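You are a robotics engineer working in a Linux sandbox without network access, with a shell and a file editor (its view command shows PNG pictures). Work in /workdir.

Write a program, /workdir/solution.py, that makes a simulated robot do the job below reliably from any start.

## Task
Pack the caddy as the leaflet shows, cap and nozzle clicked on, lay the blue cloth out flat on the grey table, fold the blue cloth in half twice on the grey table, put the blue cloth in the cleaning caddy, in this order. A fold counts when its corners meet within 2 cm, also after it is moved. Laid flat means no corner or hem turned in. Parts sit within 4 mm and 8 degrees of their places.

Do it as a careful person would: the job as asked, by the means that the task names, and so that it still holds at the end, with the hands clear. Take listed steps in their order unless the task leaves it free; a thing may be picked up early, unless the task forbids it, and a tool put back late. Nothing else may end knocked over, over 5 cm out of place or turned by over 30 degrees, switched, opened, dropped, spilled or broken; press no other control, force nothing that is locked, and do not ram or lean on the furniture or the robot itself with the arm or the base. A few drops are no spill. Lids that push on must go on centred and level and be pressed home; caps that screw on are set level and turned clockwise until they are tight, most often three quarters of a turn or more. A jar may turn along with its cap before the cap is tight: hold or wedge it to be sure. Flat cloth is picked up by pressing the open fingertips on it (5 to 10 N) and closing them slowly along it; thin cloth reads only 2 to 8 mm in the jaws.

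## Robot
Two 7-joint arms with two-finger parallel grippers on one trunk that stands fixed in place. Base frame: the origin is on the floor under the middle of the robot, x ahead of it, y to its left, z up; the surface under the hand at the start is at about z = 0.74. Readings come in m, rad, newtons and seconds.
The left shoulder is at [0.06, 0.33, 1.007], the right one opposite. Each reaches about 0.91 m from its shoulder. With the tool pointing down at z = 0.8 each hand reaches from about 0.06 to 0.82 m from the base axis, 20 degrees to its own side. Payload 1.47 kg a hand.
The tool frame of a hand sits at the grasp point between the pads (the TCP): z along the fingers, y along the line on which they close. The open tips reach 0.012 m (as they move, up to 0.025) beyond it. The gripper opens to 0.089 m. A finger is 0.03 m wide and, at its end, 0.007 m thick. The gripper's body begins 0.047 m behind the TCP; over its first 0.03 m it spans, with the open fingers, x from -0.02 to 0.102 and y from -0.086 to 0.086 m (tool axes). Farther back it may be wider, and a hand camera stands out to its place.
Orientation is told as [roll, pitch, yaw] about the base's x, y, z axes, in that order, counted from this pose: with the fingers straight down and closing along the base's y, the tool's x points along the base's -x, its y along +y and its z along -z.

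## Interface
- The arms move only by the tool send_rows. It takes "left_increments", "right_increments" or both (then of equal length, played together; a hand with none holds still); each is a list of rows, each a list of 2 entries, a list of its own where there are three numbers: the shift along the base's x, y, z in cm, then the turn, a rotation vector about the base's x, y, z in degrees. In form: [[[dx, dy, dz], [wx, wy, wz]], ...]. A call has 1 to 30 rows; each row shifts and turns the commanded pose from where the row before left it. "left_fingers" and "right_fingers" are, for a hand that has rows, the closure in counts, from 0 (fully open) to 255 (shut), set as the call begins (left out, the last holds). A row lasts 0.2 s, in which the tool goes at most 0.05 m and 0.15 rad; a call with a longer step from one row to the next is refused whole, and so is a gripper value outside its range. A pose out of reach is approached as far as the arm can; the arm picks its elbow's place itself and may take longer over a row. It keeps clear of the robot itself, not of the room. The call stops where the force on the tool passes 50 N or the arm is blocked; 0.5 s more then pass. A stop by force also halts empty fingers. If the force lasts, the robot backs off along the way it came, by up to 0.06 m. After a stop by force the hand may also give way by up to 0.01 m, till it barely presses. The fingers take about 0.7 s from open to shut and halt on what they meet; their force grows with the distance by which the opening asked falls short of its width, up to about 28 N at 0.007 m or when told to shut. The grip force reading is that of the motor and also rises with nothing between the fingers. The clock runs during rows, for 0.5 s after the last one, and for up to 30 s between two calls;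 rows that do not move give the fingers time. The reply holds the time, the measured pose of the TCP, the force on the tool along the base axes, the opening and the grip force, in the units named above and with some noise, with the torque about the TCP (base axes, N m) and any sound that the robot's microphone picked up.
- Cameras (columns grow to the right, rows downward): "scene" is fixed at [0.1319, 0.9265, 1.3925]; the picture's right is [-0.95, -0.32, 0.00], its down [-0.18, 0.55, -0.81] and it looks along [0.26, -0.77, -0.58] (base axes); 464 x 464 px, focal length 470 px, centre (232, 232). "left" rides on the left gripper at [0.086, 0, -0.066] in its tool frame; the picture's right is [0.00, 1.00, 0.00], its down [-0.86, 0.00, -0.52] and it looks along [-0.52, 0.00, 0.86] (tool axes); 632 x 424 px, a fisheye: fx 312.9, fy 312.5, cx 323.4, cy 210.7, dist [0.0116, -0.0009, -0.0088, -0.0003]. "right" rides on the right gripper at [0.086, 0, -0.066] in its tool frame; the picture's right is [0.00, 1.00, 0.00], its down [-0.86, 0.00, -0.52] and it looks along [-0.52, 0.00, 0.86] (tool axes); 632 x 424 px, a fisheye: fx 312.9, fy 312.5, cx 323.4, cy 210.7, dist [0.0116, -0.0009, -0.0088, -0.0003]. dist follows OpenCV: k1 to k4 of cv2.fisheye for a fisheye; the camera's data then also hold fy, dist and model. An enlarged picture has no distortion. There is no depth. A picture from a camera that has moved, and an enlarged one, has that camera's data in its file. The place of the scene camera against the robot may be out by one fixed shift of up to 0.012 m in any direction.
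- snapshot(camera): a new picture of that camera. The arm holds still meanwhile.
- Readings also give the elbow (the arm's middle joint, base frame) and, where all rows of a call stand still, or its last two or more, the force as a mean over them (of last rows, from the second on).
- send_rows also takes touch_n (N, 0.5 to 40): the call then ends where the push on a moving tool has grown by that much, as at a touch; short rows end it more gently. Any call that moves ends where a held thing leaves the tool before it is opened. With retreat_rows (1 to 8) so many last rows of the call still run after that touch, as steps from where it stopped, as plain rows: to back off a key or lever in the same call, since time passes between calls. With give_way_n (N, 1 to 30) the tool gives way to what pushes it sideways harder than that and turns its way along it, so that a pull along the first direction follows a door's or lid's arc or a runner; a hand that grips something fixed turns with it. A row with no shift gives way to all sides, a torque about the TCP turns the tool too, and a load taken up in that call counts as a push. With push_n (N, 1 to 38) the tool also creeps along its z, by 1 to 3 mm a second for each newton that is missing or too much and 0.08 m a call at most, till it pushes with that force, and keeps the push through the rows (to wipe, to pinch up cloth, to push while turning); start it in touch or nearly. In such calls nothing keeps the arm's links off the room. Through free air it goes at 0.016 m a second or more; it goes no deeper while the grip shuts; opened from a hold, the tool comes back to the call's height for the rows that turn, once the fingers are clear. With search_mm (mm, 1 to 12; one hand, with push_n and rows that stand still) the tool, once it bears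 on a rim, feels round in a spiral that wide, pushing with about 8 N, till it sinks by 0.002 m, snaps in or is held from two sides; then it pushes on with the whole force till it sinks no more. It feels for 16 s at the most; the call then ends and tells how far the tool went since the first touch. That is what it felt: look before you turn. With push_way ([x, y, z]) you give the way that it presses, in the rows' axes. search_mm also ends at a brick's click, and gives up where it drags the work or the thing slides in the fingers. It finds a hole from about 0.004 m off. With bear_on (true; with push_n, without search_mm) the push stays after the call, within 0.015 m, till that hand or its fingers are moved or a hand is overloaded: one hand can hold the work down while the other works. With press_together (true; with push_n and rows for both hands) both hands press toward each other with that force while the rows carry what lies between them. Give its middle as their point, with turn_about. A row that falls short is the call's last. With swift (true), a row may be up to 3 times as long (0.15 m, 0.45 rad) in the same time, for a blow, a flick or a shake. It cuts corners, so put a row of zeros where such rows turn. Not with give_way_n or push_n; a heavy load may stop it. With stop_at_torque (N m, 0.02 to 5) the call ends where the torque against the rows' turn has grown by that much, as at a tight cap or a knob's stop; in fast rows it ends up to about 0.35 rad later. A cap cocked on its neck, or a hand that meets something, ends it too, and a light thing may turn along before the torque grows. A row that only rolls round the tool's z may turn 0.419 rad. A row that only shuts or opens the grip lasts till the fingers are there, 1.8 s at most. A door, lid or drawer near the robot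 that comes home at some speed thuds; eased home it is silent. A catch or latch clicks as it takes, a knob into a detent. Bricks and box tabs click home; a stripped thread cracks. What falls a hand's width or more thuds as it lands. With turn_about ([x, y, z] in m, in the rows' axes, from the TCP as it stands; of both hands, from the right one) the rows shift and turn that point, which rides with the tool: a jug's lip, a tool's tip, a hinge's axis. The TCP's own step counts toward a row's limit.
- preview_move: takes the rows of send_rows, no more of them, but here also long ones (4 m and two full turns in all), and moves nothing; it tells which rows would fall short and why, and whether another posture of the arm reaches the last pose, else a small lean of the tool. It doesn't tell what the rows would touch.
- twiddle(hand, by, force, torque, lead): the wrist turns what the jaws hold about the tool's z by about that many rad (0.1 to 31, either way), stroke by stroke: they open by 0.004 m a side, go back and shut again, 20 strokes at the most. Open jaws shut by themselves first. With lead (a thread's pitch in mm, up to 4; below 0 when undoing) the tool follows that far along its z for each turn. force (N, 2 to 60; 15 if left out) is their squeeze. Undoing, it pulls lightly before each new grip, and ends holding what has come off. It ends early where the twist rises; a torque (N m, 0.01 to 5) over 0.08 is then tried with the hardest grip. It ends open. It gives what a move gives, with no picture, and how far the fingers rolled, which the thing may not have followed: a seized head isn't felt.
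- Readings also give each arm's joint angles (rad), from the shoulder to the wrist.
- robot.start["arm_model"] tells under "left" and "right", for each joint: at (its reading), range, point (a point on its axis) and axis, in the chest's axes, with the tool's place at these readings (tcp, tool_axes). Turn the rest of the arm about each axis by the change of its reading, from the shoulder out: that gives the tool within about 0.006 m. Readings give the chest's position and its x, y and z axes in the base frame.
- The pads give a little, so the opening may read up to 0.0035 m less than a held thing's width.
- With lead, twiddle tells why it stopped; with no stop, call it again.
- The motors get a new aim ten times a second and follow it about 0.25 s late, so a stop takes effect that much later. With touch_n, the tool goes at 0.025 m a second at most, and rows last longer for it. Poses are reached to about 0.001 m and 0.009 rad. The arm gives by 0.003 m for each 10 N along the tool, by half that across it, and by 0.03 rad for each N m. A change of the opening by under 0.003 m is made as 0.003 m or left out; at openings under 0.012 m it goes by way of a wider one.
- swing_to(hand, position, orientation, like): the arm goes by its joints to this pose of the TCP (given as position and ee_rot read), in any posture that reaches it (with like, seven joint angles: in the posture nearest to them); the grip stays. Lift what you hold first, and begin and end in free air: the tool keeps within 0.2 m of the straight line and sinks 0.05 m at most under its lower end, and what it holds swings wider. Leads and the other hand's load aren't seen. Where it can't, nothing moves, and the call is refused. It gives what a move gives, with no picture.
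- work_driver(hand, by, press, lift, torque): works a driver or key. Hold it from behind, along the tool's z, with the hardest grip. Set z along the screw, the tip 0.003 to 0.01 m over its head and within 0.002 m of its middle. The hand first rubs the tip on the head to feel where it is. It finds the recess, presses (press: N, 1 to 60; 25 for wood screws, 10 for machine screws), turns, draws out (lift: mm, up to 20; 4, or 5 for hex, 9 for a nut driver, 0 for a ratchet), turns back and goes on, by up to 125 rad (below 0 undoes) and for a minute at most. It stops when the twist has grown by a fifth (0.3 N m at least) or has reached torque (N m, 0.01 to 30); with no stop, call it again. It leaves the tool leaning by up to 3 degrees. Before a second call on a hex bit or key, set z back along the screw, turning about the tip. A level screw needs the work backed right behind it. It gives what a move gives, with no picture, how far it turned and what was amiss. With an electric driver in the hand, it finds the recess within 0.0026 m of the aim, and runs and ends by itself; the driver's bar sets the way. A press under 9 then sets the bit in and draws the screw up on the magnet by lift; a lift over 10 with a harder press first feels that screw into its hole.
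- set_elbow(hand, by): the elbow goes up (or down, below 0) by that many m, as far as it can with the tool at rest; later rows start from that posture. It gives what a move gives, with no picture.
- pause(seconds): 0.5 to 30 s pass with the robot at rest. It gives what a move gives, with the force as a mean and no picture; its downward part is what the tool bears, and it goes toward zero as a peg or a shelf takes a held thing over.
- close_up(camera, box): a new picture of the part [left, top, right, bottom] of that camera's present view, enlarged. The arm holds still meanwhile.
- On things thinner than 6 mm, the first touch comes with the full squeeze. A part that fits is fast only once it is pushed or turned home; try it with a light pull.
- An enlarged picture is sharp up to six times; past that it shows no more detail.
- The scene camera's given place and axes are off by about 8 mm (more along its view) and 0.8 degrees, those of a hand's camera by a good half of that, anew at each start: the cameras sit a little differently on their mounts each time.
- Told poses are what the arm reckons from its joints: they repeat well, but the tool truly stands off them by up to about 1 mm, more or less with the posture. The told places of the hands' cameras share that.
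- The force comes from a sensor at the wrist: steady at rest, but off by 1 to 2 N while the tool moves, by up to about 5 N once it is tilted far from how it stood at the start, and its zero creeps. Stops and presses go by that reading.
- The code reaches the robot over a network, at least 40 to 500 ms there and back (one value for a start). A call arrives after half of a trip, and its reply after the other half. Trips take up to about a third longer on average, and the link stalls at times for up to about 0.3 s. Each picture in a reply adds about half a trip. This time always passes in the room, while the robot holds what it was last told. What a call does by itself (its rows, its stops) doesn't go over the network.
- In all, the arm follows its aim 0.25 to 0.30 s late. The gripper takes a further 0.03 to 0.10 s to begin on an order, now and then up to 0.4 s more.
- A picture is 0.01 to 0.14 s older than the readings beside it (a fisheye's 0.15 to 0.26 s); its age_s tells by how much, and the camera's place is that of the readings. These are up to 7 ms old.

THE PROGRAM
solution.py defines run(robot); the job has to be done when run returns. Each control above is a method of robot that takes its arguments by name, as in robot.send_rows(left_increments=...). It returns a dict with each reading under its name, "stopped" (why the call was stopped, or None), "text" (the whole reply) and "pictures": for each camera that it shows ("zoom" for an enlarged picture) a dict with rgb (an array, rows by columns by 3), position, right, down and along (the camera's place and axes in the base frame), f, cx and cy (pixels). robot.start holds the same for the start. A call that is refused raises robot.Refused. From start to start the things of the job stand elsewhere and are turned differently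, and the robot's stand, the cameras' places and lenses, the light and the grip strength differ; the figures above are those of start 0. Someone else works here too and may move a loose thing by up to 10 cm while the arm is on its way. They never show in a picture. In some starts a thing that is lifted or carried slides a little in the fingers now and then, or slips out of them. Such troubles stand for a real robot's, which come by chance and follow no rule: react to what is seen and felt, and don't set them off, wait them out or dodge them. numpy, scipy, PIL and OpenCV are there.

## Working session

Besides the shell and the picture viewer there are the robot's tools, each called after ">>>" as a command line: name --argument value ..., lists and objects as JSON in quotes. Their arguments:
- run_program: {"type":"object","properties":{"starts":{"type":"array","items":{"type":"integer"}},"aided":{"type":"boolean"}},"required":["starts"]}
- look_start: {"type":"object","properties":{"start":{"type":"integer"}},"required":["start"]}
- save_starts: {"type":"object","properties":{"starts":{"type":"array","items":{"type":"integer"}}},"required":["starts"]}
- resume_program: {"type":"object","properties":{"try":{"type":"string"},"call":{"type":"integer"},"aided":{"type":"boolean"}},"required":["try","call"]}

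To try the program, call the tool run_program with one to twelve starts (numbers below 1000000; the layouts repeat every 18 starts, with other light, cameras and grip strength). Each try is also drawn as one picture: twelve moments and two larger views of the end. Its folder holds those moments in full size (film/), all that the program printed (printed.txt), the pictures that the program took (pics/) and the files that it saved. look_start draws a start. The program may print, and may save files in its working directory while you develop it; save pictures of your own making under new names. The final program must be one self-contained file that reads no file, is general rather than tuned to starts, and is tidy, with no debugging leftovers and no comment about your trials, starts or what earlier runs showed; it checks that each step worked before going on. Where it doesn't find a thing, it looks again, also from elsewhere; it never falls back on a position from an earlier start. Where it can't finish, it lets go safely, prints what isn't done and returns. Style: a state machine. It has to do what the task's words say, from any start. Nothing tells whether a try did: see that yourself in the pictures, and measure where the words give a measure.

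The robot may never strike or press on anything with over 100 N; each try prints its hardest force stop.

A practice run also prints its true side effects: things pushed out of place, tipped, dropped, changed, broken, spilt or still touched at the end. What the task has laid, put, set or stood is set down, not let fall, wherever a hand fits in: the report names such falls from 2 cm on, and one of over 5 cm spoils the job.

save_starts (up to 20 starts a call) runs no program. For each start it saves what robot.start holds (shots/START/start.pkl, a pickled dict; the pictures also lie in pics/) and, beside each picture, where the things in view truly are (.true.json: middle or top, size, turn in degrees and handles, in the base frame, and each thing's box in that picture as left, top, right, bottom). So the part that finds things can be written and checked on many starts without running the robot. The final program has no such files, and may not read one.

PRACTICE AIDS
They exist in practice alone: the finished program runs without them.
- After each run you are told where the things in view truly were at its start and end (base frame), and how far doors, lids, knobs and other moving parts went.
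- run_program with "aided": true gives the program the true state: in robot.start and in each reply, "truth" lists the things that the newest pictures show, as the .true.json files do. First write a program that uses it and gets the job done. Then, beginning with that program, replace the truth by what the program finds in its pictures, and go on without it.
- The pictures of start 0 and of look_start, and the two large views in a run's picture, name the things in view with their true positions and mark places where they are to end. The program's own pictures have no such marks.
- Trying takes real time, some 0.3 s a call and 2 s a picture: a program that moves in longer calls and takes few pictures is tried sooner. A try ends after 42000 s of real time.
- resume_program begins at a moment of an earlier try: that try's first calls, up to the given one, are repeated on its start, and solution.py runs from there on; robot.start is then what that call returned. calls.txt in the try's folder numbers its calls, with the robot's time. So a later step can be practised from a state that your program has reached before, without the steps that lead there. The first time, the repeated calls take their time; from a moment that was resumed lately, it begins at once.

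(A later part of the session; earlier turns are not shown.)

>>> run_program --starts '[138,140,122,40,114,159,147,152,154,156,145,149]' --aided true

```text
start 138: the program ran to its end; ended at 458 s after 203 calls; force stops 0; side effects: none; picture: runs/062_start138/film.png
truly, at the start (base frame, m): cleaning caddy middle [0.446, -0.427, 0.755], turned 46.0 degrees; screen spray middle [0.567, 0.428, 0.759], turned 169.0 degrees; keyboard brush middle [0.512, 0.303, 0.802], turned -100.0 degrees; air blower middle [0.731, 0.195, 0.766], turned 20.0 degrees; spray cap middle [0.648, 0.318, 0.773], turned -69.0 degrees; blower nozzle middle [0.424, 0.266, 0.746], turned -140.0 degrees; blue cloth middle [0.493, -0.031, 0.763], its own corners [[0.51, 0.071, 0.741], [0.452, -0.034, 0.741], [0.469, -0.177, 0.741], [0.566, 0.043, 0.747]], 26% lying open; grey table top [0.595, -0.085, 0.74], turned 90.0 degrees; cleaning caddy top [0.472, -0.452, 0.745], turned 46.0 degrees; parts board middle [0.512, 0.303, 0.753], turned -100.0 degrees
truly, at the end (base frame, m): cleaning caddy middle [0.446, -0.427, 0.755], turned 47.0 degrees; screen spray middle [0.302, -0.408, 0.798], turned -41.0 degrees; keyboard brush middle [0.315, 0.205, 0.751], turned 118.0 degrees; air blower middle [0.731, 0.195, 0.766], turned 20.0 degrees; spray cap middle [0.645, 0.372, 0.773], turned -59.0 degrees; blower nozzle middle [0.424, 0.266, 0.746], turned -140.0 degrees; blue cloth middle [0.483, -0.467, 0.749], its own corners [[0.601, -0.458, 0.748], [0.601, -0.453, 0.757], [0.595, -0.451, 0.765], [0.597, -0.453, 0.746]], 26% lying open; grey table top [0.595, -0.085, 0.74], turned 90.0 degrees; cleaning caddy top [0.472, -0.452, 0.745], turned 47.0 degrees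; blue plug middle [0.482, -0.879, 0.746], turned 0.0 degrees
truly, parts that move: cardboard file low inner wall turns from 90 (shut) to 0 (open) degrees: -0 at the start, -0 to -0 on the way, -0 at the end; cardboard file low wall top turns from 90 (shut) to 0 (open) degrees: -0 at the start, -0 to -0 on the way, -0 at the end; cardboard file low outer wall turns from 90 (shut) to 0 (open) degrees: 0 at the start, 0 to 0 on the way, 0 at the end; cardboard file first side low ear turns from 90 (shut) to 0 (open) degrees: 0 at the start, 0 to 0 on the way, 0 at the end
RIGID LIMIT brush
1 packed 5 done t=458 open 0.26 top 27 SPREAD xy 9 3d 19 [[2, -4, 2], [2, 1, 11],

start 140: the program ran to its end; ended at 449 s after 238 calls; force stops 0; side effects: none; picture: runs/062_start140/film.png
truly, at the start (base frame, m): cleaning caddy middle [0.457, -0.304, 0.755], turned 121.0 degrees; screen spray middle [0.438, 0.257, 0.758], turned 174.0 degrees; keyboard brush middle [0.421, 0.372, 0.802], turned -98.0 degrees; air blower middle [0.562, 0.317, 0.805], turned -147.0 degrees; spray cap middle [0.478, 0.438, 0.754], turned 126.0 degrees; blower nozzle middle [0.553, 0.422, 0.746], turned 152.0 degrees; blue cloth middle [0.391, 0.142, 0.757], its own corners [[0.431, 0.231, 0.741], [0.339, 0.173, 0.741], [0.301, 0.052, 0.741], [0.519, 0.174, 0.744]], 29% lying open; grey table top [0.595, 0.015, 0.74], turned 90.0 degrees; cleaning caddy top [0.488, -0.286, 0.745], turned 121.0 degrees; parts board middle [0.421, 0.372, 0.753], turned -98.0 degrees
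truly, at the end (base frame, m): cleaning caddy middle [0.457, -0.305, 0.755], turned 121.0 degrees; screen spray middle [0.399, -0.438, 0.798], turned 158.0 degrees; keyboard brush middle [0.356, -0.364, 0.802], turned -143.0 degrees; air blower middle [0.312, -0.292, 0.792], turned 153.0 degrees; spray cap middle [0.399, -0.438, 0.843], turned 128.0 degrees; blower nozzle middle [0.312, -0.292, 0.853], turned -75.0 degrees; blue cloth middle [0.559, 0.08, 0.747], its own corners [[0.359, 0.121, 0.742], [0.578, -0.073, 0.741], [0.475, 0.028, 0.742], [0.615, 0.259, 0.741]], 51% lying open; grey table top [0.595, 0.015, 0.74], turned 90.0 degrees; cleaning caddy top [0.488, -0.286, 0.745], turned 121.0 degrees; parts board middle [0.421, 0.372, 0.753], turned -98.0 degrees
truly, parts that move: cardboard file low inner wall turns from 90 (shut) to 0 (open) degrees: -0 at the start, -0 to -0 on the way, -0 at the end
GIVEUP dev limit
5 packed 1 done t=446 open 0.51 top 36 C [[359, 121, 2], [578, -73, 1], [475, 28,

start 122: the program ran to its end; ended at 662 s after 255 calls; force stops 0; side effects: none; picture: runs/062_start122/film.png
truly, at the start (base frame, m): cleaning caddy middle [0.457, -0.304, 0.755], turned 121.0 degrees; screen spray middle [0.438, 0.257, 0.758], turned 174.0 degrees; keyboard brush middle [0.421, 0.372, 0.802], turned -98.0 degrees; air blower middle [0.562, 0.317, 0.805], turned -147.0 degrees; spray cap middle [0.478, 0.438, 0.754], turned 126.0 degrees; blower nozzle middle [0.553, 0.422, 0.746], turned 152.0 degrees; blue cloth middle [0.391, 0.142, 0.757], its own corners [[0.431, 0.231, 0.741], [0.338, 0.173, 0.741], [0.301, 0.052, 0.741], [0.519, 0.174, 0.744]], 29% lying open; grey table top [0.595, 0.015,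 0.74], turned 90.0 degrees; cleaning caddy top [0.488, -0.285, 0.745], turned 121.0 degrees; parts board middle [0.421, 0.372, 0.753], turned -98.0 degrees
truly, at the end (base frame, m): cleaning caddy middle [0.453, -0.301, 0.755], turned 118.0 degrees; screen spray middle [0.391, -0.432, 0.798], turned 42.0 degrees; keyboard brush middle [0.35, -0.357, 0.802], turned -128.0 degrees; air blower middle [0.309, -0.283, 0.792], turned 154.0 degrees; spray cap middle [0.391, -0.432, 0.843], turned 148.0 degrees; blower nozzle middle [0.309, -0.283, 0.853], turned -100.0 degrees; blue cloth middle [0.494, -0.294, 0.748], its own corners [[0.612, -0.328, 0.748], [0.603, -0.332, 0.753], [0.601, -0.33, 0.759], [0.609, -0.326, 0.746]], 27% lying open; grey table top [0.595, 0.015, 0.74], turned 90.0 degrees; cleaning caddy top [0.485, -0.284, 0.745], turned 118.0 degrees; blue plug middle [0.482, -0.779, 0.746], turned 0.0 degrees; blue plug middle [0.534, -0.787, 0.746], turned 0.0 degrees; parts board middle [0.42, 0.35, 0.753], turned -96.0 degrees
5 packed 5 done t=662 open 0.27 top 22 SPREAD xy 11 3d 15 [[6, 1, 2], [-3, -3, 7],

start 40: the program ran to its end; ended at 738 s after 349 calls; force stops 0; side effects: none; picture: runs/062_start40/film.png
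truly, at the start (base frame, m): cleaning caddy middle [0.435, -0.289, 0.755], turned 151.0 degrees; screen spray middle [0.458, 0.396, 0.811], turned -94.0 degrees; keyboard brush middle [0.396, 0.401, 0.802], turned -94.0 degrees; air blower middle [0.52, 0.287, 0.766], turned 3.0 degrees; spray cap middle [0.224, 0.464, 0.754], turned -156.0 degrees; blower nozzle middle [0.409, 0.352, 0.746], turned -78.0 degrees; blue cloth middle [0.41, 0.029, 0.763], its own corners [[0.447, 0.132, 0.741], [0.374, 0.061, 0.741], [0.345, -0.113, 0.741], [0.52, 0.069, 0.742]], 26% lying open; grey table top [0.595, 0.015, 0.74], turned 90.0 degrees; cleaning caddy top [0.452, -0.257, 0.745], turned 151.0 degrees; parts board middle [0.396, 0.401, 0.753], turned -94.0 degrees
truly, at the end (base frame, m): cleaning caddy middle [0.435, -0.288, 0.755], turned 151.0 degrees; screen spray middle [0.452, -0.433, 0.798], turned -171.0 degrees; keyboard brush middle [0.378, -0.392, 0.802], turned -98.0 degrees; air blower middle [0.304, -0.351, 0.792], turned 33.0 degrees; spray cap middle [0.452, -0.433, 0.843], turned -8.0 degrees; blower nozzle middle [0.304, -0.351, 0.853], turned 106.0 degrees; blue cloth middle [0.468, -0.262, 0.752], its own corners [[0.583, -0.233, 0.75], [0.582, -0.238, 0.749], [0.575, -0.222, 0.748], [0.575, -0.241, 0.757]], 26% lying open; grey table top [0.595, 0.015, 0.74], turned 90.0 degrees; cleaning caddy top [0.452, -0.257, 0.745], turned 151.0 degrees; parts board middle [0.399, 0.424, 0.753], turned -96.0 degrees; blue plug middle [0.482, -0.779, 0.746], turned 0.0 degrees; blue plug middle [0.534, -0.787, 0.746], turned 0.0 degrees
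truly, parts that move: cardboard file low inner wall turns from 90 (shut) to 0 (open) degrees: -0 at the start, -0 to -0 on the way, -0 at the end
5 packed 5 done t=738 open 0.26 top 30 SPREAD xy 18 3d 21 [[4, 0, 2], [3, -5, 1],

start 114: the program ran to its end; ended at 756 s after 332 calls; force stops 0; side effects: none; picture: runs/062_start114/film.png
truly, at the start (base frame, m): cleaning caddy middle [0.459, -0.435, 0.755], turned -161.0 degrees; screen spray middle [0.577, 0.344, 0.811], turned 51.0 degrees; keyboard brush middle [0.483, 0.288, 0.802], turned -76.0 degrees; air blower middle [0.633, 0.223, 0.766], turned -168.0 degrees; spray cap middle [0.352, 0.328, 0.754], turned -169.0 degrees; blower nozzle middle [0.532, 0.311, 0.764], turned 124.0 degrees; blue cloth middle [0.413, -0.066, 0.761], its own corners [[0.434, 0.034, 0.741], [0.351, -0.059, 0.741], [0.374, -0.185, 0.741], [0.496, -0.016, 0.741]], 25% lying open; grey table top [0.595, -0.085, 0.74], turned 90.0 degrees; cleaning caddy top [0.447, -0.401, 0.745], turned -161.0 degrees; parts board middle [0.483, 0.288, 0.753], turned -76.0 degrees
truly, at the end (base frame, m): cleaning caddy middle [0.459, -0.435, 0.755], turned -161.0 degrees; screen spray middle [0.579, -0.519, 0.798], turned -39.0 degrees; keyboard brush middle [0.499, -0.547, 0.802], turned -121.0 degrees; air blower middle [0.419, -0.575, 0.792], turned -6.0 degrees; spray cap middle [0.681, -0.509, 0.755], turned 6.0 degrees; blower nozzle middle [0.532, 0.311, 0.764], turned 125.0 degrees; blue cloth middle [0.432, -0.394, 0.749], its own corners [[0.335, -0.329, 0.749], [0.325, -0.337, 0.755], [0.325, -0.345, 0.755], [0.331, -0.336, 0.746]], 27% lying open; grey table top [0.595, -0.085, 0.74],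 turned 90.0 degrees; cleaning caddy top [0.448, -0.401, 0.745], turned -161.0 degrees
truly, parts that move: cardboard file low outer wall turns from 90 (shut) to 0 (open) degrees: 0 at the start, 0 to 0 on the way, 0 at the end; cardboard file low wall top turns from 90 (shut) to 0 (open) degrees: -0 at the start, -0 to -0 on the way, -0 at the end; cardboard file first side low ear turns from 90 (shut) to 0 (open) degrees: 0 at the start, 0 to 0 on the way, 0 at the end; cardboard file first side turns from 90 (shut) to 0 (open) degrees: -0 at the start, -0 to -0 on the way, -0 at the end; cardboard file second side turns from 90 (shut) to 0 (open) degrees: -0 at the start, -0 to -0 on the way, -0 at the end; cardboard file second side low ear turns from 90 (shut) to 0 (open) degrees: 0 at the start, 0 to 0 on the way, 0 at the end
RIGID LIMIT cap
3 packed 5 done t=756 open 0.27 top 24 SPREAD xy 18 3d 19 [[6, 8, 3], [-4, 0, 9],

start 159: the program ran to its end; ended at 519 s after 220 calls; force stops 0; side effects: none; picture: runs/062_start159/film.png
truly, at the start (base frame, m): cleaning caddy middle [0.44, -0.427, 0.755], turned -82.0 degrees; screen spray middle [0.369, 0.281, 0.811], turned -76.0 degrees; keyboard brush middle [0.488, 0.251, 0.802], turned -96.0 degrees; air blower middle [0.643, 0.229, 0.805], turned 50.0 degrees; spray cap middle [0.438, 0.325, 0.754], turned 174.0 degrees; blower nozzle middle [0.42, 0.223, 0.764], turned -133.0 degrees; blue cloth middle [0.462, 0.008, 0.76], its own corners [[0.506, 0.095, 0.741], [0.416, 0.042, 0.741], [0.382, -0.106, 0.741], [0.585, 0.013, 0.744]], 27% lying open; grey table top [0.595, -0.085, 0.74], turned 90.0 degrees; cleaning caddy top [0.404, -0.432, 0.745], turned -82.0 degrees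; parts board middle [0.488, 0.251, 0.753], turned -96.0 degrees; caddy leaflet middle [0.875, -0.091, 0.873], turned -91.0 degrees
truly, at the end (base frame, m): cleaning caddy middle [0.439, -0.422, 0.755], turned -82.0 degrees; screen spray middle [0.544, -0.322, 0.798], turned -137.0 degrees; keyboard brush middle [0.556, -0.405, 0.802], turned 12.0 degrees; air blower middle [0.567, -0.49, 0.792], turned 50.0 degrees; spray cap middle [0.544, -0.322, 0.843], turned 74.0 degrees; blower nozzle middle [0.567, -0.49, 0.853], turned -102.0 degrees; blue cloth middle [0.39, -0.427, 0.749], its own corners [[0.31, -0.339, 0.748], [0.311, -0.337, 0.754], [0.311, -0.342, 0.761], [0.309, -0.343, 0.746]], 26% lying open; grey table top [0.595, -0.085, 0.74], turned 90.0 degrees; cleaning caddy top [0.403, -0.428, 0.745], turned -82.0 degrees; blue plug middle [0.482, -0.879, 0.746], turned 0.0 degrees
5 packed 5 done t=518 open 0.26 top 23 SPREAD xy 6 3d 15 [[0, 1, 2], [1, 3, 8], [1

start 147: the program ran to its end; ended at 446 s after 214 calls; force stops 0; side effects: none; picture: runs/062_start147/film.png
truly, at the start (base frame, m): cleaning caddy middle [0.467, -0.447, 0.755], turned 127.0 degrees; screen spray middle [0.473, 0.212, 0.811], turned 85.0 degrees; keyboard brush middle [0.42, 0.249, 0.802], turned -102.0 degrees; air blower middle [0.56, 0.236, 0.805], turned -67.0 degrees; spray cap middle [0.302, 0.248, 0.773], turned 34.0 degrees; blower nozzle middle [0.343, 0.19, 0.746], turned -178.0 degrees; blue cloth middle [0.359, -0.024, 0.76], its own corners [[0.404, 0.068, 0.741], [0.307, 0.009, 0.741], [0.276, -0.134, 0.741], [0.471, -0.032, 0.741]], 25% lying open; grey table top [0.595, -0.085, 0.74], turned 90.0 degrees; cleaning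 caddy top [0.496, -0.425, 0.745], turned 127.0 degrees; parts board middle [0.42, 0.249, 0.753], turned -102.0 degrees
truly, at the end (base frame, m): cleaning caddy middle [0.467, -0.447, 0.755], turned 127.0 degrees; screen spray middle [0.423, -0.585, 0.798], turned -1.0 degrees; keyboard brush middle [0.373, -0.518, 0.802], turned 168.0 degrees; air blower middle [0.323, -0.448, 0.792], turned 174.0 degrees; spray cap middle [0.423, -0.585, 0.843], turned -64.0 degrees; blower nozzle middle [0.323, -0.448, 0.853], turned 0.0 degrees; blue cloth middle [0.509, -0.411, 0.749], its own corners [[0.62, -0.454, 0.748], [0.626, -0.448, 0.755], [0.623, -0.444, 0.754], [0.617, -0.45, 0.746]], 27% lying open; grey table top [0.595, -0.085, 0.74], turned 90.0 degrees; cleaning caddy top [0.496, -0.425, 0.745], turned 127.0 degrees; blue plug middle [0.482, -0.879, 0.746], turned 0.0 degrees
5 packed 5 done t=446 open 0.27 top 23 SPREAD xy 10 3d 12 [[-1, -5, 2], [5, 1, 9],

start 152: the program ran to its end; ended at 594 s after 275 calls; force stops 0; side effects: none; picture: runs/062_start152/film.png
truly, at the start (base frame, m): cleaning caddy middle [0.445, -0.357, 0.755], turned -143.0 degrees; screen spray middle [0.314, 0.271, 0.811], turned -145.0 degrees; keyboard brush middle [0.392, 0.246, 0.802], turned -106.0 degrees; air blower middle [0.61, 0.161, 0.766], turned 86.0 degrees; spray cap middle [0.421, 0.339, 0.755], turned -103.0 degrees; blower nozzle middle [0.265, 0.3, 0.764], turned 166.0 degrees; blue cloth middle [0.444, -0.012, 0.759], its own corners [[0.477, 0.078, 0.741], [0.372, 0.005, 0.741], [0.369, -0.109, 0.741], [0.568, 0.027, 0.746]], 28% lying open; grey table top [0.595, -0.085, 0.74], turned 90.0 degrees; cleaning caddy top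 [0.423, -0.328, 0.745], turned -143.0 degrees; parts board middle [0.392, 0.246, 0.753], turned -106.0 degrees
truly, at the end (base frame, m): cleaning caddy middle [0.445, -0.357, 0.755], turned -143.0 degrees; screen spray middle [0.585, -0.398, 0.798], turned 141.0 degrees; keyboard brush middle [0.516, -0.452, 0.802], turned -167.0 degrees; air blower middle [0.448, -0.502, 0.792], turned 3.0 degrees; spray cap middle [0.585, -0.398, 0.843], turned -101.0 degrees; blower nozzle middle [0.448, -0.502, 0.853], turned -78.0 degrees; blue cloth middle [0.414, -0.322, 0.749], its own corners [[0.295, -0.31, 0.751], [0.296, -0.312, 0.753], [0.297, -0.312, 0.755], [0.299, -0.312, 0.746]], 26% lying open; grey table top [0.595, -0.085, 0.74], turned 90.0 degrees; cleaning caddy top [0.423, -0.328, 0.745], turned -143.0 degrees; blue plug middle [0.482, -0.879, 0.746], turned 0.0 degrees
truly, parts that move: cardboard file first side turns from 90 (shut) to 0 (open) degrees: -0 at the start, -0 to -0 on the way, -0 at the end; cardboard file second side turns from 90 (shut) to 0 (open) degrees: -0 at the start, -0 to -0 on the way, -0 at the end; cardboard file second side low ear turns from 90 (shut) to 0 (open) degrees: 0 at the start, 0 to 0 on the way, 0 at the end; cardboard file first side low ear turns from 90 (shut) to 0 (open) degrees: 0 at the start, 0 to 0 on the way, 0 at the end; cardboard file low inner wall turns from 90 (shut) to 0 (open) degrees: -0 at the start, -0 to -0 on the way, -0 at the end; cardboard file low wall top turns from 90 (shut) to 0 (open) degrees: -0 at the start, -0 to -0 on the way, -0 at the end; cardboard file low outer wall turns from 90 (shut) to 0 (open) degrees: 0 at the start, 0 to 0 on the way, 0 at the end
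5 packed 5 done t=594 open 0.26 top 24 SPREAD xy 4 3d 9 [[-2, 2, 5], [-1, -1, 7],

start 154: the program ran to its end; ended at 581 s after 257 calls; force stops 0; side effects: none; picture: runs/062_start154/film.png
truly, at the start (base frame, m): cleaning caddy middle [0.448, -0.497, 0.755], turned 4.0 degrees; screen spray middle [0.3, 0.389, 0.758], turned -108.0 degrees; keyboard brush middle [0.518, 0.302, 0.802], turned -108.0 degrees; air blower middle [0.626, 0.145, 0.766], turned 155.0 degrees; spray cap middle [0.469, 0.416, 0.755], turned 111.0 degrees; blower nozzle middle [0.536, 0.235, 0.746], turned 39.0 degrees; blue cloth middle [0.441, 0.042, 0.761], its own corners [[0.474, 0.15, 0.741], [0.4, 0.071, 0.741], [0.377, -0.086, 0.741], [0.559, 0.046, 0.745]], 24% lying open; grey table top [0.595, -0.085, 0.74], turned 90.0 degrees; cleaning caddy top [0.45, -0.533, 0.745], turned 4.0 degrees; parts board middle [0.518, 0.302, 0.753], turned -108.0 degrees
truly, at the end (base frame, m): cleaning caddy middle [0.443, -0.501, 0.755], turned 5.0 degrees; screen spray middle [0.349, -0.391, 0.798], turned 66.0 degrees; keyboard brush middle [0.433, -0.383, 0.802], turned -135.0 degrees; air blower middle [0.518, -0.376, 0.792], turned 105.0 degrees; spray cap middle [0.349, -0.391, 0.843], turned -127.0 degrees; blower nozzle middle [0.518, -0.376, 0.853], turned 42.0 degrees; blue cloth middle [0.454, -0.549, 0.749], its own corners [[0.548, -0.621, 0.749], [0.546, -0.622, 0.756], [0.542, -0.623, 0.761], [0.549, -0.618, 0.746]], 26% lying open; grey table top [0.595, -0.085, 0.74], turned 90.0 degrees; cleaning caddy top [0.446, -0.537, 0.745], turned 5.0 degrees; blue plug middle [0.482, -0.879, 0.746], turned 0.0 degrees
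5 packed 5 done t=581 open 0.26 top 26 SPREAD xy 8 3d 17 [[2, 0, 3], [0, -1, 10],

start 156: the program ran to its end; ended at 527 s after 243 calls; force stops 0; side effects: none; picture: runs/062_start156/film.png
truly, at the start (base frame, m): cleaning caddy middle [0.446, -0.427, 0.755], turned 46.0 degrees; screen spray middle [0.567, 0.428, 0.759], turned 169.0 degrees; keyboard brush middle [0.512, 0.303, 0.802], turned -100.0 degrees; air blower middle [0.731, 0.195, 0.766], turned 20.0 degrees; spray cap middle [0.648, 0.318, 0.773], turned -69.0 degrees; blower nozzle middle [0.424, 0.266, 0.746], turned -140.0 degrees; blue cloth middle [0.493, -0.031, 0.763], its own corners [[0.51, 0.071, 0.741], [0.452, -0.034, 0.741], [0.469, -0.177, 0.741], [0.566, 0.043, 0.747]], 26% lying open; grey table top [0.595, -0.085, 0.74], turned 90.0 degrees; cleaning caddy top [0.472, -0.452, 0.745], turned 46.0 degrees; parts board middle [0.512, 0.303, 0.753], turned -100.0 degrees
truly, at the end (base frame, m): cleaning caddy middle [0.446, -0.427, 0.755], turned 47.0 degrees; screen spray middle [0.302, -0.408, 0.798], turned -41.0 degrees; keyboard brush middle [0.36, -0.346, 0.802], turned -130.0 degrees; air blower middle [0.42, -0.285, 0.792], turned -81.0 degrees; spray cap middle [0.302, -0.408, 0.843], turned -111.0 degrees; blower nozzle middle [0.42, -0.285, 0.853], turned 57.0 degrees; blue cloth middle [0.707, -0.117, 0.763], its own corners [[0.717, -0.206, 0.741], [0.686, -0.199, 0.747], [0.679, -0.203, 0.752], [0.72, -0.211, 0.741]], 13% lying open; grey table top [0.595, -0.085, 0.74], turned 90.0 degrees; cleaning caddy top [0.472, -0.452, 0.745], turned 47.0 degrees; caddy leaflet middle [0.843, -0.08, 0.873], turned -97.0 degrees; teal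 t-shirt middle [0.813, -0.485, 0.776], its own corners (two of the hem, then the upper outer ends) [[0.734, -0.49, 0.745], [0.806, -0.482, 0.745], [0.863, -0.584, 0.745], [0.758, -0.409, 0.745]], the middle of its top edge [0.897, -0.508, 0.749], 20% lying open; returns basket middle [0.81, -0.495, 0.76], turned -90.0 degrees; parts board middle [0.517, 0.324, 0.753], turned -102.0 degrees
GIVEUP dev limit
5 packed 1 done t=496 open 0.13 top 71 SPREAD xy 41 3d 43 [[17, -1, 0], [-14, 6, 6

start 145: the program ran to its end; ended at 556 s after 263 calls; force stops 0; side effects: none; picture: runs/062_start145/film.png
truly, at the start (base frame, m): cleaning caddy middle [0.453, -0.323, 0.755], turned -135.0 degrees; screen spray middle [0.612, 0.462, 0.759], turned 4.0 degrees; keyboard brush middle [0.486, 0.341, 0.802], turned -87.0 degrees; air blower middle [0.639, 0.314, 0.805], turned 128.0 degrees; spray cap middle [0.362, 0.298, 0.773], turned -163.0 degrees; blower nozzle middle [0.346, 0.393, 0.746], turned 98.0 degrees; blue cloth middle [0.441, 0.025, 0.761], its own corners [[0.445, 0.136, 0.741], [0.406, 0.023, 0.741], [0.403, -0.119, 0.741], [0.537, 0.071, 0.742]], 24% lying open; grey table top [0.595, 0.015, 0.74], turned 90.0 degrees; cleaning caddy top [0.427, -0.297, 0.745], turned -135.0 degrees; parts board middle [0.486, 0.341, 0.753], turned -87.0 degrees
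truly, at the end (base frame, m): cleaning caddy middle [0.453, -0.323, 0.755], turned -135.0 degrees; screen spray middle [0.596, -0.347, 0.798], turned 102.0 degrees; keyboard brush middle [0.537, -0.407, 0.802], turned -102.0 degrees; air blower middle [0.476, -0.466, 0.792], turned -7.0 degrees; spray cap middle [0.596, -0.347, 0.843], turned 139.0 degrees; blower nozzle middle [0.476, -0.466, 0.853], turned 153.0 degrees; blue cloth middle [0.48, -0.128, 0.755], its own corners [[0.553, -0.195, 0.747], [0.318, -0.181, 0.741], [0.319, -0.19, 0.741], [0.596, -0.174, 0.741]], 39% lying open; grey table top [0.595, 0.015, 0.74], turned 90.0 degrees; cleaning caddy top [0.428, -0.297, 0.745], turned -135.0 degrees
GIVEUP dev limit
5 packed 1 done t=533 open 0.39 top 39 MISS 48 9 [43 21 -6] [ 1 -9  0]

start 149: the program ran to its end; ended at 447 s after 233 calls; force stops 0; side effects: none; picture: runs/062_start149/film.png
truly, at the start (base frame, m): cleaning caddy middle [0.417, -0.348, 0.755], turned 25.0 degrees; screen spray middle [0.561, 0.254, 0.758], turned -175.0 degrees; keyboard brush middle [0.393, 0.349, 0.802], turned -86.0 degrees; air blower middle [0.533, 0.464, 0.766], turned -2.0 degrees; spray cap middle [0.336, 0.379, 0.773], turned 66.0 degrees; blower nozzle middle [0.205, 0.307, 0.746], turned -29.0 degrees; blue cloth middle [0.45, 0.09, 0.759], its own corners [[0.491, 0.197, 0.741], [0.421, 0.1, 0.741], [0.368, -0.042, 0.741], [0.555, 0.11, 0.742]], 26% lying open; grey table top [0.595, 0.015, 0.74], turned 90.0 degrees; cleaning caddy top [0.432, -0.381, 0.745], turned 25.0 degrees; parts board middle [0.393, 0.349, 0.753], turned -86.0 degrees
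truly, at the end (base frame, m): cleaning caddy middle [0.418, -0.348, 0.755], turned 25.0 degrees; screen spray middle [0.292, -0.275, 0.798], turned 105.0 degrees; keyboard brush middle [0.369, -0.241, 0.802], turned -116.0 degrees; air blower middle [0.446, -0.205, 0.792], turned 121.0 degrees; spray cap middle [0.292, -0.275, 0.843], turned 72.0 degrees; blower nozzle middle [0.447, -0.205, 0.853], turned -165.0 degrees; blue cloth middle [0.719, -0.049, 0.76], its own corners [[0.705, -0.137, 0.741], [0.639, -0.102, 0.741], [0.662, -0.12, 0.782], [0.708, -0.134, 0.741]], 17% lying open; grey table top [0.595, 0.015, 0.74], turned 90.0 degrees; cleaning caddy top [0.433, -0.38, 0.745], turned 25.0 degrees; caddy leaflet middle [0.865, 0.031, 0.873], turned -93.0 degrees; teal t-shirt middle [0.813, -0.385, 0.776], its own corners (two of the hem, then the upper outer ends) [[0.734, -0.39, 0.745], [0.806, -0.382, 0.745], [0.862, -0.484, 0.745], [0.758, -0.309, 0.745]], the middle of its top edge [0.897, -0.408, 0.749], 20% lying open; returns basket middle [0.81, -0.395, 0.76], turned -90.0 degrees
GIVEUP dev limit
5 packed 1 done t=404 open 0.17 top 63 SPREAD xy 76 3d 76 [[27, -14, 0], [-39, 21,
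```

```bash
cd /workdir && cat > t/cs.py <<'E'
import re,glob,sys
for f in sorted(glob.glob('runs/%s*/log.txt'%sys.argv[1])):
    out=[]
    for l in open(f):
        l=re.sub(r'\s+',' ',l).strip()
        m=re.match(r'#\d+ t=\d+ real=\d+ ([A-Z_]+) gaps (\S+) (\S+) apart (\d+)(.*)',l)
        if l.startswith('lift side'): out.append('sk'+l.split()[-1]+('' if abs(int(l.split()[2]))>150 else 'S'))
        if 'STOP' in l and 'force' in l: out.append('!F')
        if not m: continue
        n,r=m.group(1),m.group(5)
        if n=='DRAW_OUT': out.append('L%s'%m.group(4))
        if n=='CHECK_FIRST_FOLD': out.append('F1'+(re.search(r'MISS \d+ \d+ (.*)',r).group(1).replace('[ ','[').replace('] [','|') if 'MISS' in r else '?'))
        if n=='CLOSE_SECOND_FOLD': out.append('g%s/%s'%m.group(2,3))
        if n in('CHECK_SECOND_FOLD','FINISH'): out.append(('F2' if n[0]=='C' else 'END')+('(%s,%s)'%re.search(r'xy (\d+) 3d (\d+)',r).groups() if 'SPREAD' in r else '?'))
        if n=='UNFOLD': out.append('U')
        if n=='HANG_CLOTH' and out[-1:]==['U']: out.append('u%s/%s'%m.group(2,3))
        if n=='FIND_CORNERS': out.append('.')
    print(f[5:-8].replace('_start','_'),' '.join(out))
E
python3 t/cs.py 062
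```

```text
062_114 !F !F !F !F !F !F !F !F . !F L237 sk21 F1[7 1 0|9 -6 -2] F1[7 1 0|1 -7 -6] g7.9/4.0 F2(16,22) U u6.4/2.9 !F L131 . !F L288 sk0 F1[11 -2 -7|-1 -3 -2] g7.9/6.8 F2(9,16) END(18,19)
062_122 !F !F !F !F !F !F !F !F !F !F . !F L317 sk11 F1[5 0 -2|6 -4 -2] g6.7/3.5 F2(10,16) U F2(9,11) END(11,15)
062_138 !F . . !F L236 . !F L320 sk9 F1[4 -3 -1|3 0 -2] g6.5/6.1 F2(5,14) U F2(10,11) F2(11,11) END(9,19)
062_140 !F !F !F !F !F !F !F !F !F !F !F !F !F . L350 . . . . !F L262 . . .
062_145 !F !F !F !F !F !F !F . . . !F L322 sk3 F1[5 -5 0|7 -4 -2] F1[5 -5 0|3 -5 -2] g8.4/6.7 F2(15,18) U u0.9/6.1 L348 . . . . . .
062_147 !F !F !F !F !F !F !F . !F L245 sk12 F1[6 0 -1|5 -2 -2] g8.1/6.8 F2(10,17) U F2(12,13) END(10,12)
062_149 !F !F !F !F . !F L318 sk13 F1[8 -1 -1|6 -3 -2] F1[9 -1 -1|5 -3 -2] g8.0/13.2 F2(23,28) U u2.4/7.2 !F L130 . . . . . . . .
062_152 !F !F !F !F !F !F !F !F !F !F !F !F . . !F L310 sk12 F1[23 17 0|2 -2 -2] F1[23 17 0|0 -2 -2] g8.1/6.7 F2(28,30) U F2(30,30) END(4,9)
062_154 !F !F !F !F !F !F !F !F !F . !F L317 sk8 F1[5 -3 -1|6 -5 -1] g8.2/11.9 F2(8,14) U F2(9,9) END(8,17)
062_156 !F !F !F !F !F !F !F !F . !F L243 sk18 F1[6 -1 -2|7 -4 -2] g8.5/5.4 F2(14,17) U u6.5/6.1 !F L128 . . . . . . . .
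062_159 !F !F !F !F !F !F !F !F . !F L309 sk8 F1[2 11 4|5 -5 -2] g6.8/3.2 F2(12,16) U F2(11,12) END(6,15)
062_40 !F !F !F !F !F !F !F !F . !F L217 . !F L304 sk3 F1[3 1 -1|-1 -4 -2] g7.1/8.4 F2(8,15) U u1.7/7.6 !F L128 . . !F L227 . !F L291 sk4 F1[14 5 1|6 -11 1] g6.7/3.2 F2(14,23) END(18,21)
```

```bash
cd /workdir && grep -vE "calib|TEXT|slab" runs/062_start138/log.txt | awk '/brush/{f=1} f' | sed 's/ \+/ /g' | grep -n "" | sed -n '/FIND_PART brush/,/GIVEUP/p' | cut -d: -f2- | cut -c1-175 | head -60
```

```text
#36 t=69.1 real=117 FIND_PART brush | l [ 0.3385 -0.3448 0.8362] gap 88.6
 parts nozzle s0.78 [0.4226 0.2683 0.7459] t100.0 ERR[-1.4 2.3 -0.1] T100 | brush s0.48 [0.5117 0.3039 0.802 ] t0.0 ERR[-0.3 0.9 0. ] T0 | blower s0.73 [0.7064 0.2134 0.766 ] 
#38 t=75.4 real=126 REACH_FOR_PART brush | l [0.3803 0.3292 1.0598] gap 88.6
 plan left g38/54 0.63: az285 ln38 c0.13 o36 > az240 ln38 c0.13 o36 FINAL
 see brush s0.91 [0.5116 0.3033 0.802 ] t0.0 ERR[-0.4 0.3 0. ] T0
 plan left g38/54 0.51: az285 ln38 c0.13 o36 > az240 ln38 c0.13 o36 FINAL
#40 t=81.5 real=133 GRASP_PART brush | l [0.4994 0.3518 0.8613] gap 88.6
#43 t=87.3 real=139 CARRY_PART brush | l [0.509 0.3113 0.8106] gap 16.9
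 #44 send_rows STOP stopped in row 12 (left hand): the held thing left the tool; the commanded pose is now the measured one
 NOT ARRIVED left [168.8 353.6 -6.5] q [ 0.99 0.464 -0.77 1.84 0.993 1.155 -1.955] want [ 0.9479 0.7249 0.0001 1.332 0.7724 0.9369 -1.5734]
#44 t=90.6 real=148 PART_DROPPED brush | l [0.5526 0.0488 0.8992] gap 0.0
#44 t=90.6 real=148 FIND_PART brush | l [0.5526 0.0488 0.8992] gap 0.0
 parts nozzle s0.57 [0.4277 0.269 0.7459] t100.0 ERR[ 3.7 3. -0.1] T100 | brush s0.31 [0.4973 0.0391 0.8204] t88.0 ERR[-61.7 -2.9 69.4] T87 | blower s0.88 [0.7325 0.1952 0.766
#46 t=96.6 real=157 REACH_FOR_PART brush | l [0.5405 0.1997 1.0604] gap 88.9
 plan right g65/58 0.94: az0 ln-22 c0.08 o36 > az255 ln65 c0.47 o36 FINAL
 see None
#50 t=109.6 real=171 FIND_PART brush | l [0.2504 0.6403 1.0187] gap 88.9
 parts nozzle s0.57 [0.4211 0.2658 0.7459] t100.0 ERR[-2.9 -0.2 -0.1] T100 | brush s0.31 [0.4973 0.0391 0.8204] t88.0 ERR[-61.7 -2.9 69.4] T87 | blower s0.88 [0.7325 0.1952 0.
 parts nozzle s0.61 [0.4257 0.2686 0.7459] t100.0 ERR[ 1.7 2.6 -0.1] T100 | brush s0.31 [0.4979 0.0384 0.8204] t88.0 ERR[-61.1 -3.6 69.4] T87 | blower s0.89 [0.7321 0.1951 0.7
#55 t=129.1 real=193 REACH_FOR_PART brush | l [0.5406 0.2001 1.0587] gap 88.9
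 plan NO PLAN
 see None
#59 t=140.1 real=205 FIND_PART brush | l [0.2491 0.64 1.02 ] gap 88.9
 parts nozzle s0.61 [0.4257 0.2686 0.7459] t100.0 ERR[ 1.7 2.6 -0.1] T100 | brush s0.31 [0.5667 0.0893 0.7504] t88.0 ERR[ 7.7 47.3 -0.6] T87 | blower s0.89 [0.7321 0.1951 0.76
#61 t=145.0 real=211 REACH_FOR_PART brush | l [0.2492 0.6398 1.02 ] gap 88.9
 plan left g72/60 1.67: az75 ln-15 c0.06 o36 > az255 ln72 c0.62 o36 FINAL
 see None
#65 t=155.9 real=225 FIND_PART brush | l [0.5743 0.1156 0.8334] gap 88.9
 parts nozzle s0.60 [0.4261 0.2682 0.7459] t100.0 ERR[ 2.1 2.2 -0.1] T100 | brush s0.33 [0.4994 0.0384 0.8204] t88.0 ERR[-59.6 -3.6 69.4] T87 | blower s0.87 [0.7321 0.1954 0.7
#67 t=162.0 real=232 REACH_FOR_PART brush | l [0.5401 0.1996 1.0585] gap 88.9
GIVEUP dev limit {'reach the spray': 1, 'pick up the spray': 1, 'carry the spray': 1, 'seat the spray': 1, 'find the brush': 5, 'reach the brush': 4, 'pick up the brush': 1, '
```

```bash
cd /workdir && grep -vE "calib|TEXT|slab|parts |plan " runs/062_start114/log.txt | sed 's/ \+/ /g' | sed -n '/FIND_PART cap/,/GIVEUP/p' | cut -c1-170 | head -60
```

```text
#89 t=193.6 real=264 FIND_PART cap | r [ 0.4007 -0.6421 0.8397] gap 88.9
#91 t=197.2 real=270 REACH_FOR_PART cap | r [ 0.4007 -0.6421 0.8397] gap 88.9
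 see cap s0.53 [0.3554 0.3306 0.7539] t90.0 ERR[ 3.4 2.6 -0.1] T90
#95 t=211.9 real=287 REACH_FOR_PART cap | l [0.2499 0.6399 1.0207] gap 88.9
 see cap s0.96 [0.3529 0.3261 0.7539] t90.0 ERR[ 0.9 -1.9 -0.1] T90
#99 t=227.6 real=305 GRASP_PART cap | l [0.3501 0.3551 0.8331] gap 88.9
#102 t=233.8 real=311 CARRY_PART cap | l [0.3515 0.334 0.77 ] gap 27.5
#103 t=236.9 real=317 SET_PART_DOWN cap | l [0.3042 0.1247 0.8159] gap 27.5
 #105 send_rows STOP stopped in row 5 (left hand): the force on the tool changed by as much as was asked; the commanded pose now li
 down 0.0 F [-0.2 0.4 0.4]
#107 t=243.6 real=326 REACH_FOR_PART cap | l [0.3127 0.1393 0.843 ] gap 47.5
 see cap s0.62 [0.3023 0.1179 0.7539] t90.0 ERR[ 1.3 -1.1 -0.1] T90
#110 t=254.7 real=338 GRASP_PART cap | r [0.3123 0.1396 0.8325] gap 88.9
#113 t=259.8 real=344 CARRY_PART cap | r [0.3063 0.1258 0.7706] gap 27.5
 seat True caddy s0.92 base spray s1.00 [ 0.5803 -0.5192 0.7997] t0.1 ERR[ 2.3 -0.2 1.7] T0
#116 t=269.5 real=365 AIM_PART cap | r [ 0.5804 -0.4394 0.9138] gap 27.3
 held nominal cap s1.00 [ 0.5803 -0.4561 0.9049] t0.2 ERR[ 0.3 -6.1 -2.1] T2 | fit cap s0.09 [ 0.5803 -0.4565 0.9051] t0.2 ERR[ 0.3 -6.5 -1.9] T2 d_tool [0.2 0. 0.4] dang
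#117 t=269.5 real=366 SEAT_PART cap | r [ 0.5804 -0.4394 0.9138] gap 27.3
 #119 send_rows STOP stopped in row 6 (right hand): the force on the tool changed by as much as was asked; the commanded pose now l
 down 20.2 F [-0.9 0. 1.2]
 press 36 {'search_mm': 5} z 0.8737 F [-2. -0.8 9.3] gap 27.3 False [0.583, -0.507, 0.867]
 press 37 {} z 0.8573 F [-5.5 -0.7 24.1] gap 27.3 False [0.583, -0.501, 0.852]
 press 2 {} z 0.8580 F [-2. -1. 5.1] gap 27.3 False [0.583, -0.498, 0.852]
#124 t=296.6 real=414 CHECK_SEAT cap | r [ 0.5832 -0.4344 0.8828] gap 47.3
#126 t=297.9 real=416 NOTE_PACKED cap | r [ 0.5832 -0.4341 0.8825] gap 88.4
#126 t=297.9 real=416 PRESS_HOME cap | r [ 0.5832 -0.4341 0.8825] gap 88.4
#133 t=312.9 real=431 FIND_BASE cap | r [ 0.5792 -0.5196 0.942 ] gap 88.9
#135 t=315.1 real=436 FIND_PART cap | r [ 0.5396 -0.5185 1.0582] gap 88.9
#137 t=319.0 real=443 REACH_FOR_PART cap | r [ 0.4601 -0.5805 1.0598] gap 88.9
 see cap s0.49 [ 0.6556 -0.396 0.755 ] t0.0 ERR[ 1.6 -2. 0. ] T180
#139 t=326.2 real=452 GRASP_PART cap | r [ 0.6128 -0.4062 0.828 ] gap 88.9
#142 t=331.6 real=457 CARRY_PART cap | r [ 0.6449 -0.3984 0.7755] gap 27.5
#143 t=335.3 real=464 AIM_PART cap | r [ 0.5391 -0.5461 0.9621] gap 27.5
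 held nominal cap s1.00 [ 0.5487 -0.5407 0.9416] t0.3 ERR[ 0.7 -1.7 -0.4] T180 | fit cap s0.52 [ 0.5473 -0.5415 0.9423] t0.4 ERR[-0.7 -2.5 0.3] T180 d_tool [-1. 0. -1.4] 
 seat True caddy s0.98 base spray s1.00 [ 0.5789 -0.5211 0.7998] t0.0 ERR[ 0.9 -2.1 1.8] T0
#144 t=335.3 real=465 SEAT_PART cap | r [ 0.5391 -0.5461 0.9621] gap 27.5
 #146 send_rows STOP stopped in row 6 (right hand): the force on the tool changed by as much as was asked; the commanded pose now l
 down 23.1 F [-0.7 -0.3 0.5]
 press 36 {'search_mm': 5} z 0.8882 F [-1.5 -2. 8.4] gap 27.5 False [0.582, -0.515, 0.868]
 press 37 {} z 0.8793 F [-3.4 -0.6 29. ] gap 27.3 False [0.586, -0.517, 0.867]
 press 2 {} z 0.8798 F [ 0.2 -1.5 8.1] gap 27.3 False [0.583, -0.515, 0.867]
#151 t=362.8 real=516 CHECK_SEAT cap | r [ 0.5402 -0.5378 0.9372] gap 47.5
#153 t=364.1 real=518 NOTE_PACKED cap | r [ 0.5404 -0.5378 0.937 ] gap 88.9
#153 t=364.1 real=518 PRESS_HOME cap | r [ 0.5404 -0.5378 0.937 ] gap 88.9
#160 t=377.2 real=529 FIND_BASE cap | r [ 0.5798 -0.5212 0.9423] gap 88.9
#162 t=379.5 real=534 FIND_PART cap | r [ 0.5385 -0.5215 1.0597] gap 88.9
#164 t=383.4 real=541 REACH_FOR_PART cap | r [ 0.4608 -0.5802 1.0594] gap 88.9
 see cap s0.71 [ 0.6813 -0.5119 0.755 ] t0.0 ERR[ 0.3 -2.9 0. ] T0
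#166 t=389.2 real=547 MAKE_ROOM cap | l [0.2499 0.6396 1.0204] gap 88.9
#166 t=389.2 real=547 FIND_PART cap | l [0.2499 0.6396 1.0204] gap 88.9
#168 t=392.5 real=553 REACH_FOR_PART cap | l [0.25 0.6395 1.0204] gap 88.9
 see cap s0.70 [ 0.6818 -0.5118 0.755 ] t0.0 ERR[ 0.8 -2.8 0. ] T0
#170 t=398.4 real=559 MAKE_ROOM cap | l [0.2499 0.6396 1.0204] gap 88.9
#170 t=398.4 real=559 FIND_PART cap | l [0.2499 0.6396 1.0204] gap 88.9
#172 t=402.3 real=566 REACH_FOR_PART cap | l [0.2499 0.6396 1.0204] gap 88.9
GIVEUP dev limit {'reach the spray': 2, 'pick up the spray': 2, 'carry the spray': 2, 'move the spray on': 1, 'seat the spray': 1, 'find the brush': 1, 'reach the brush':
```

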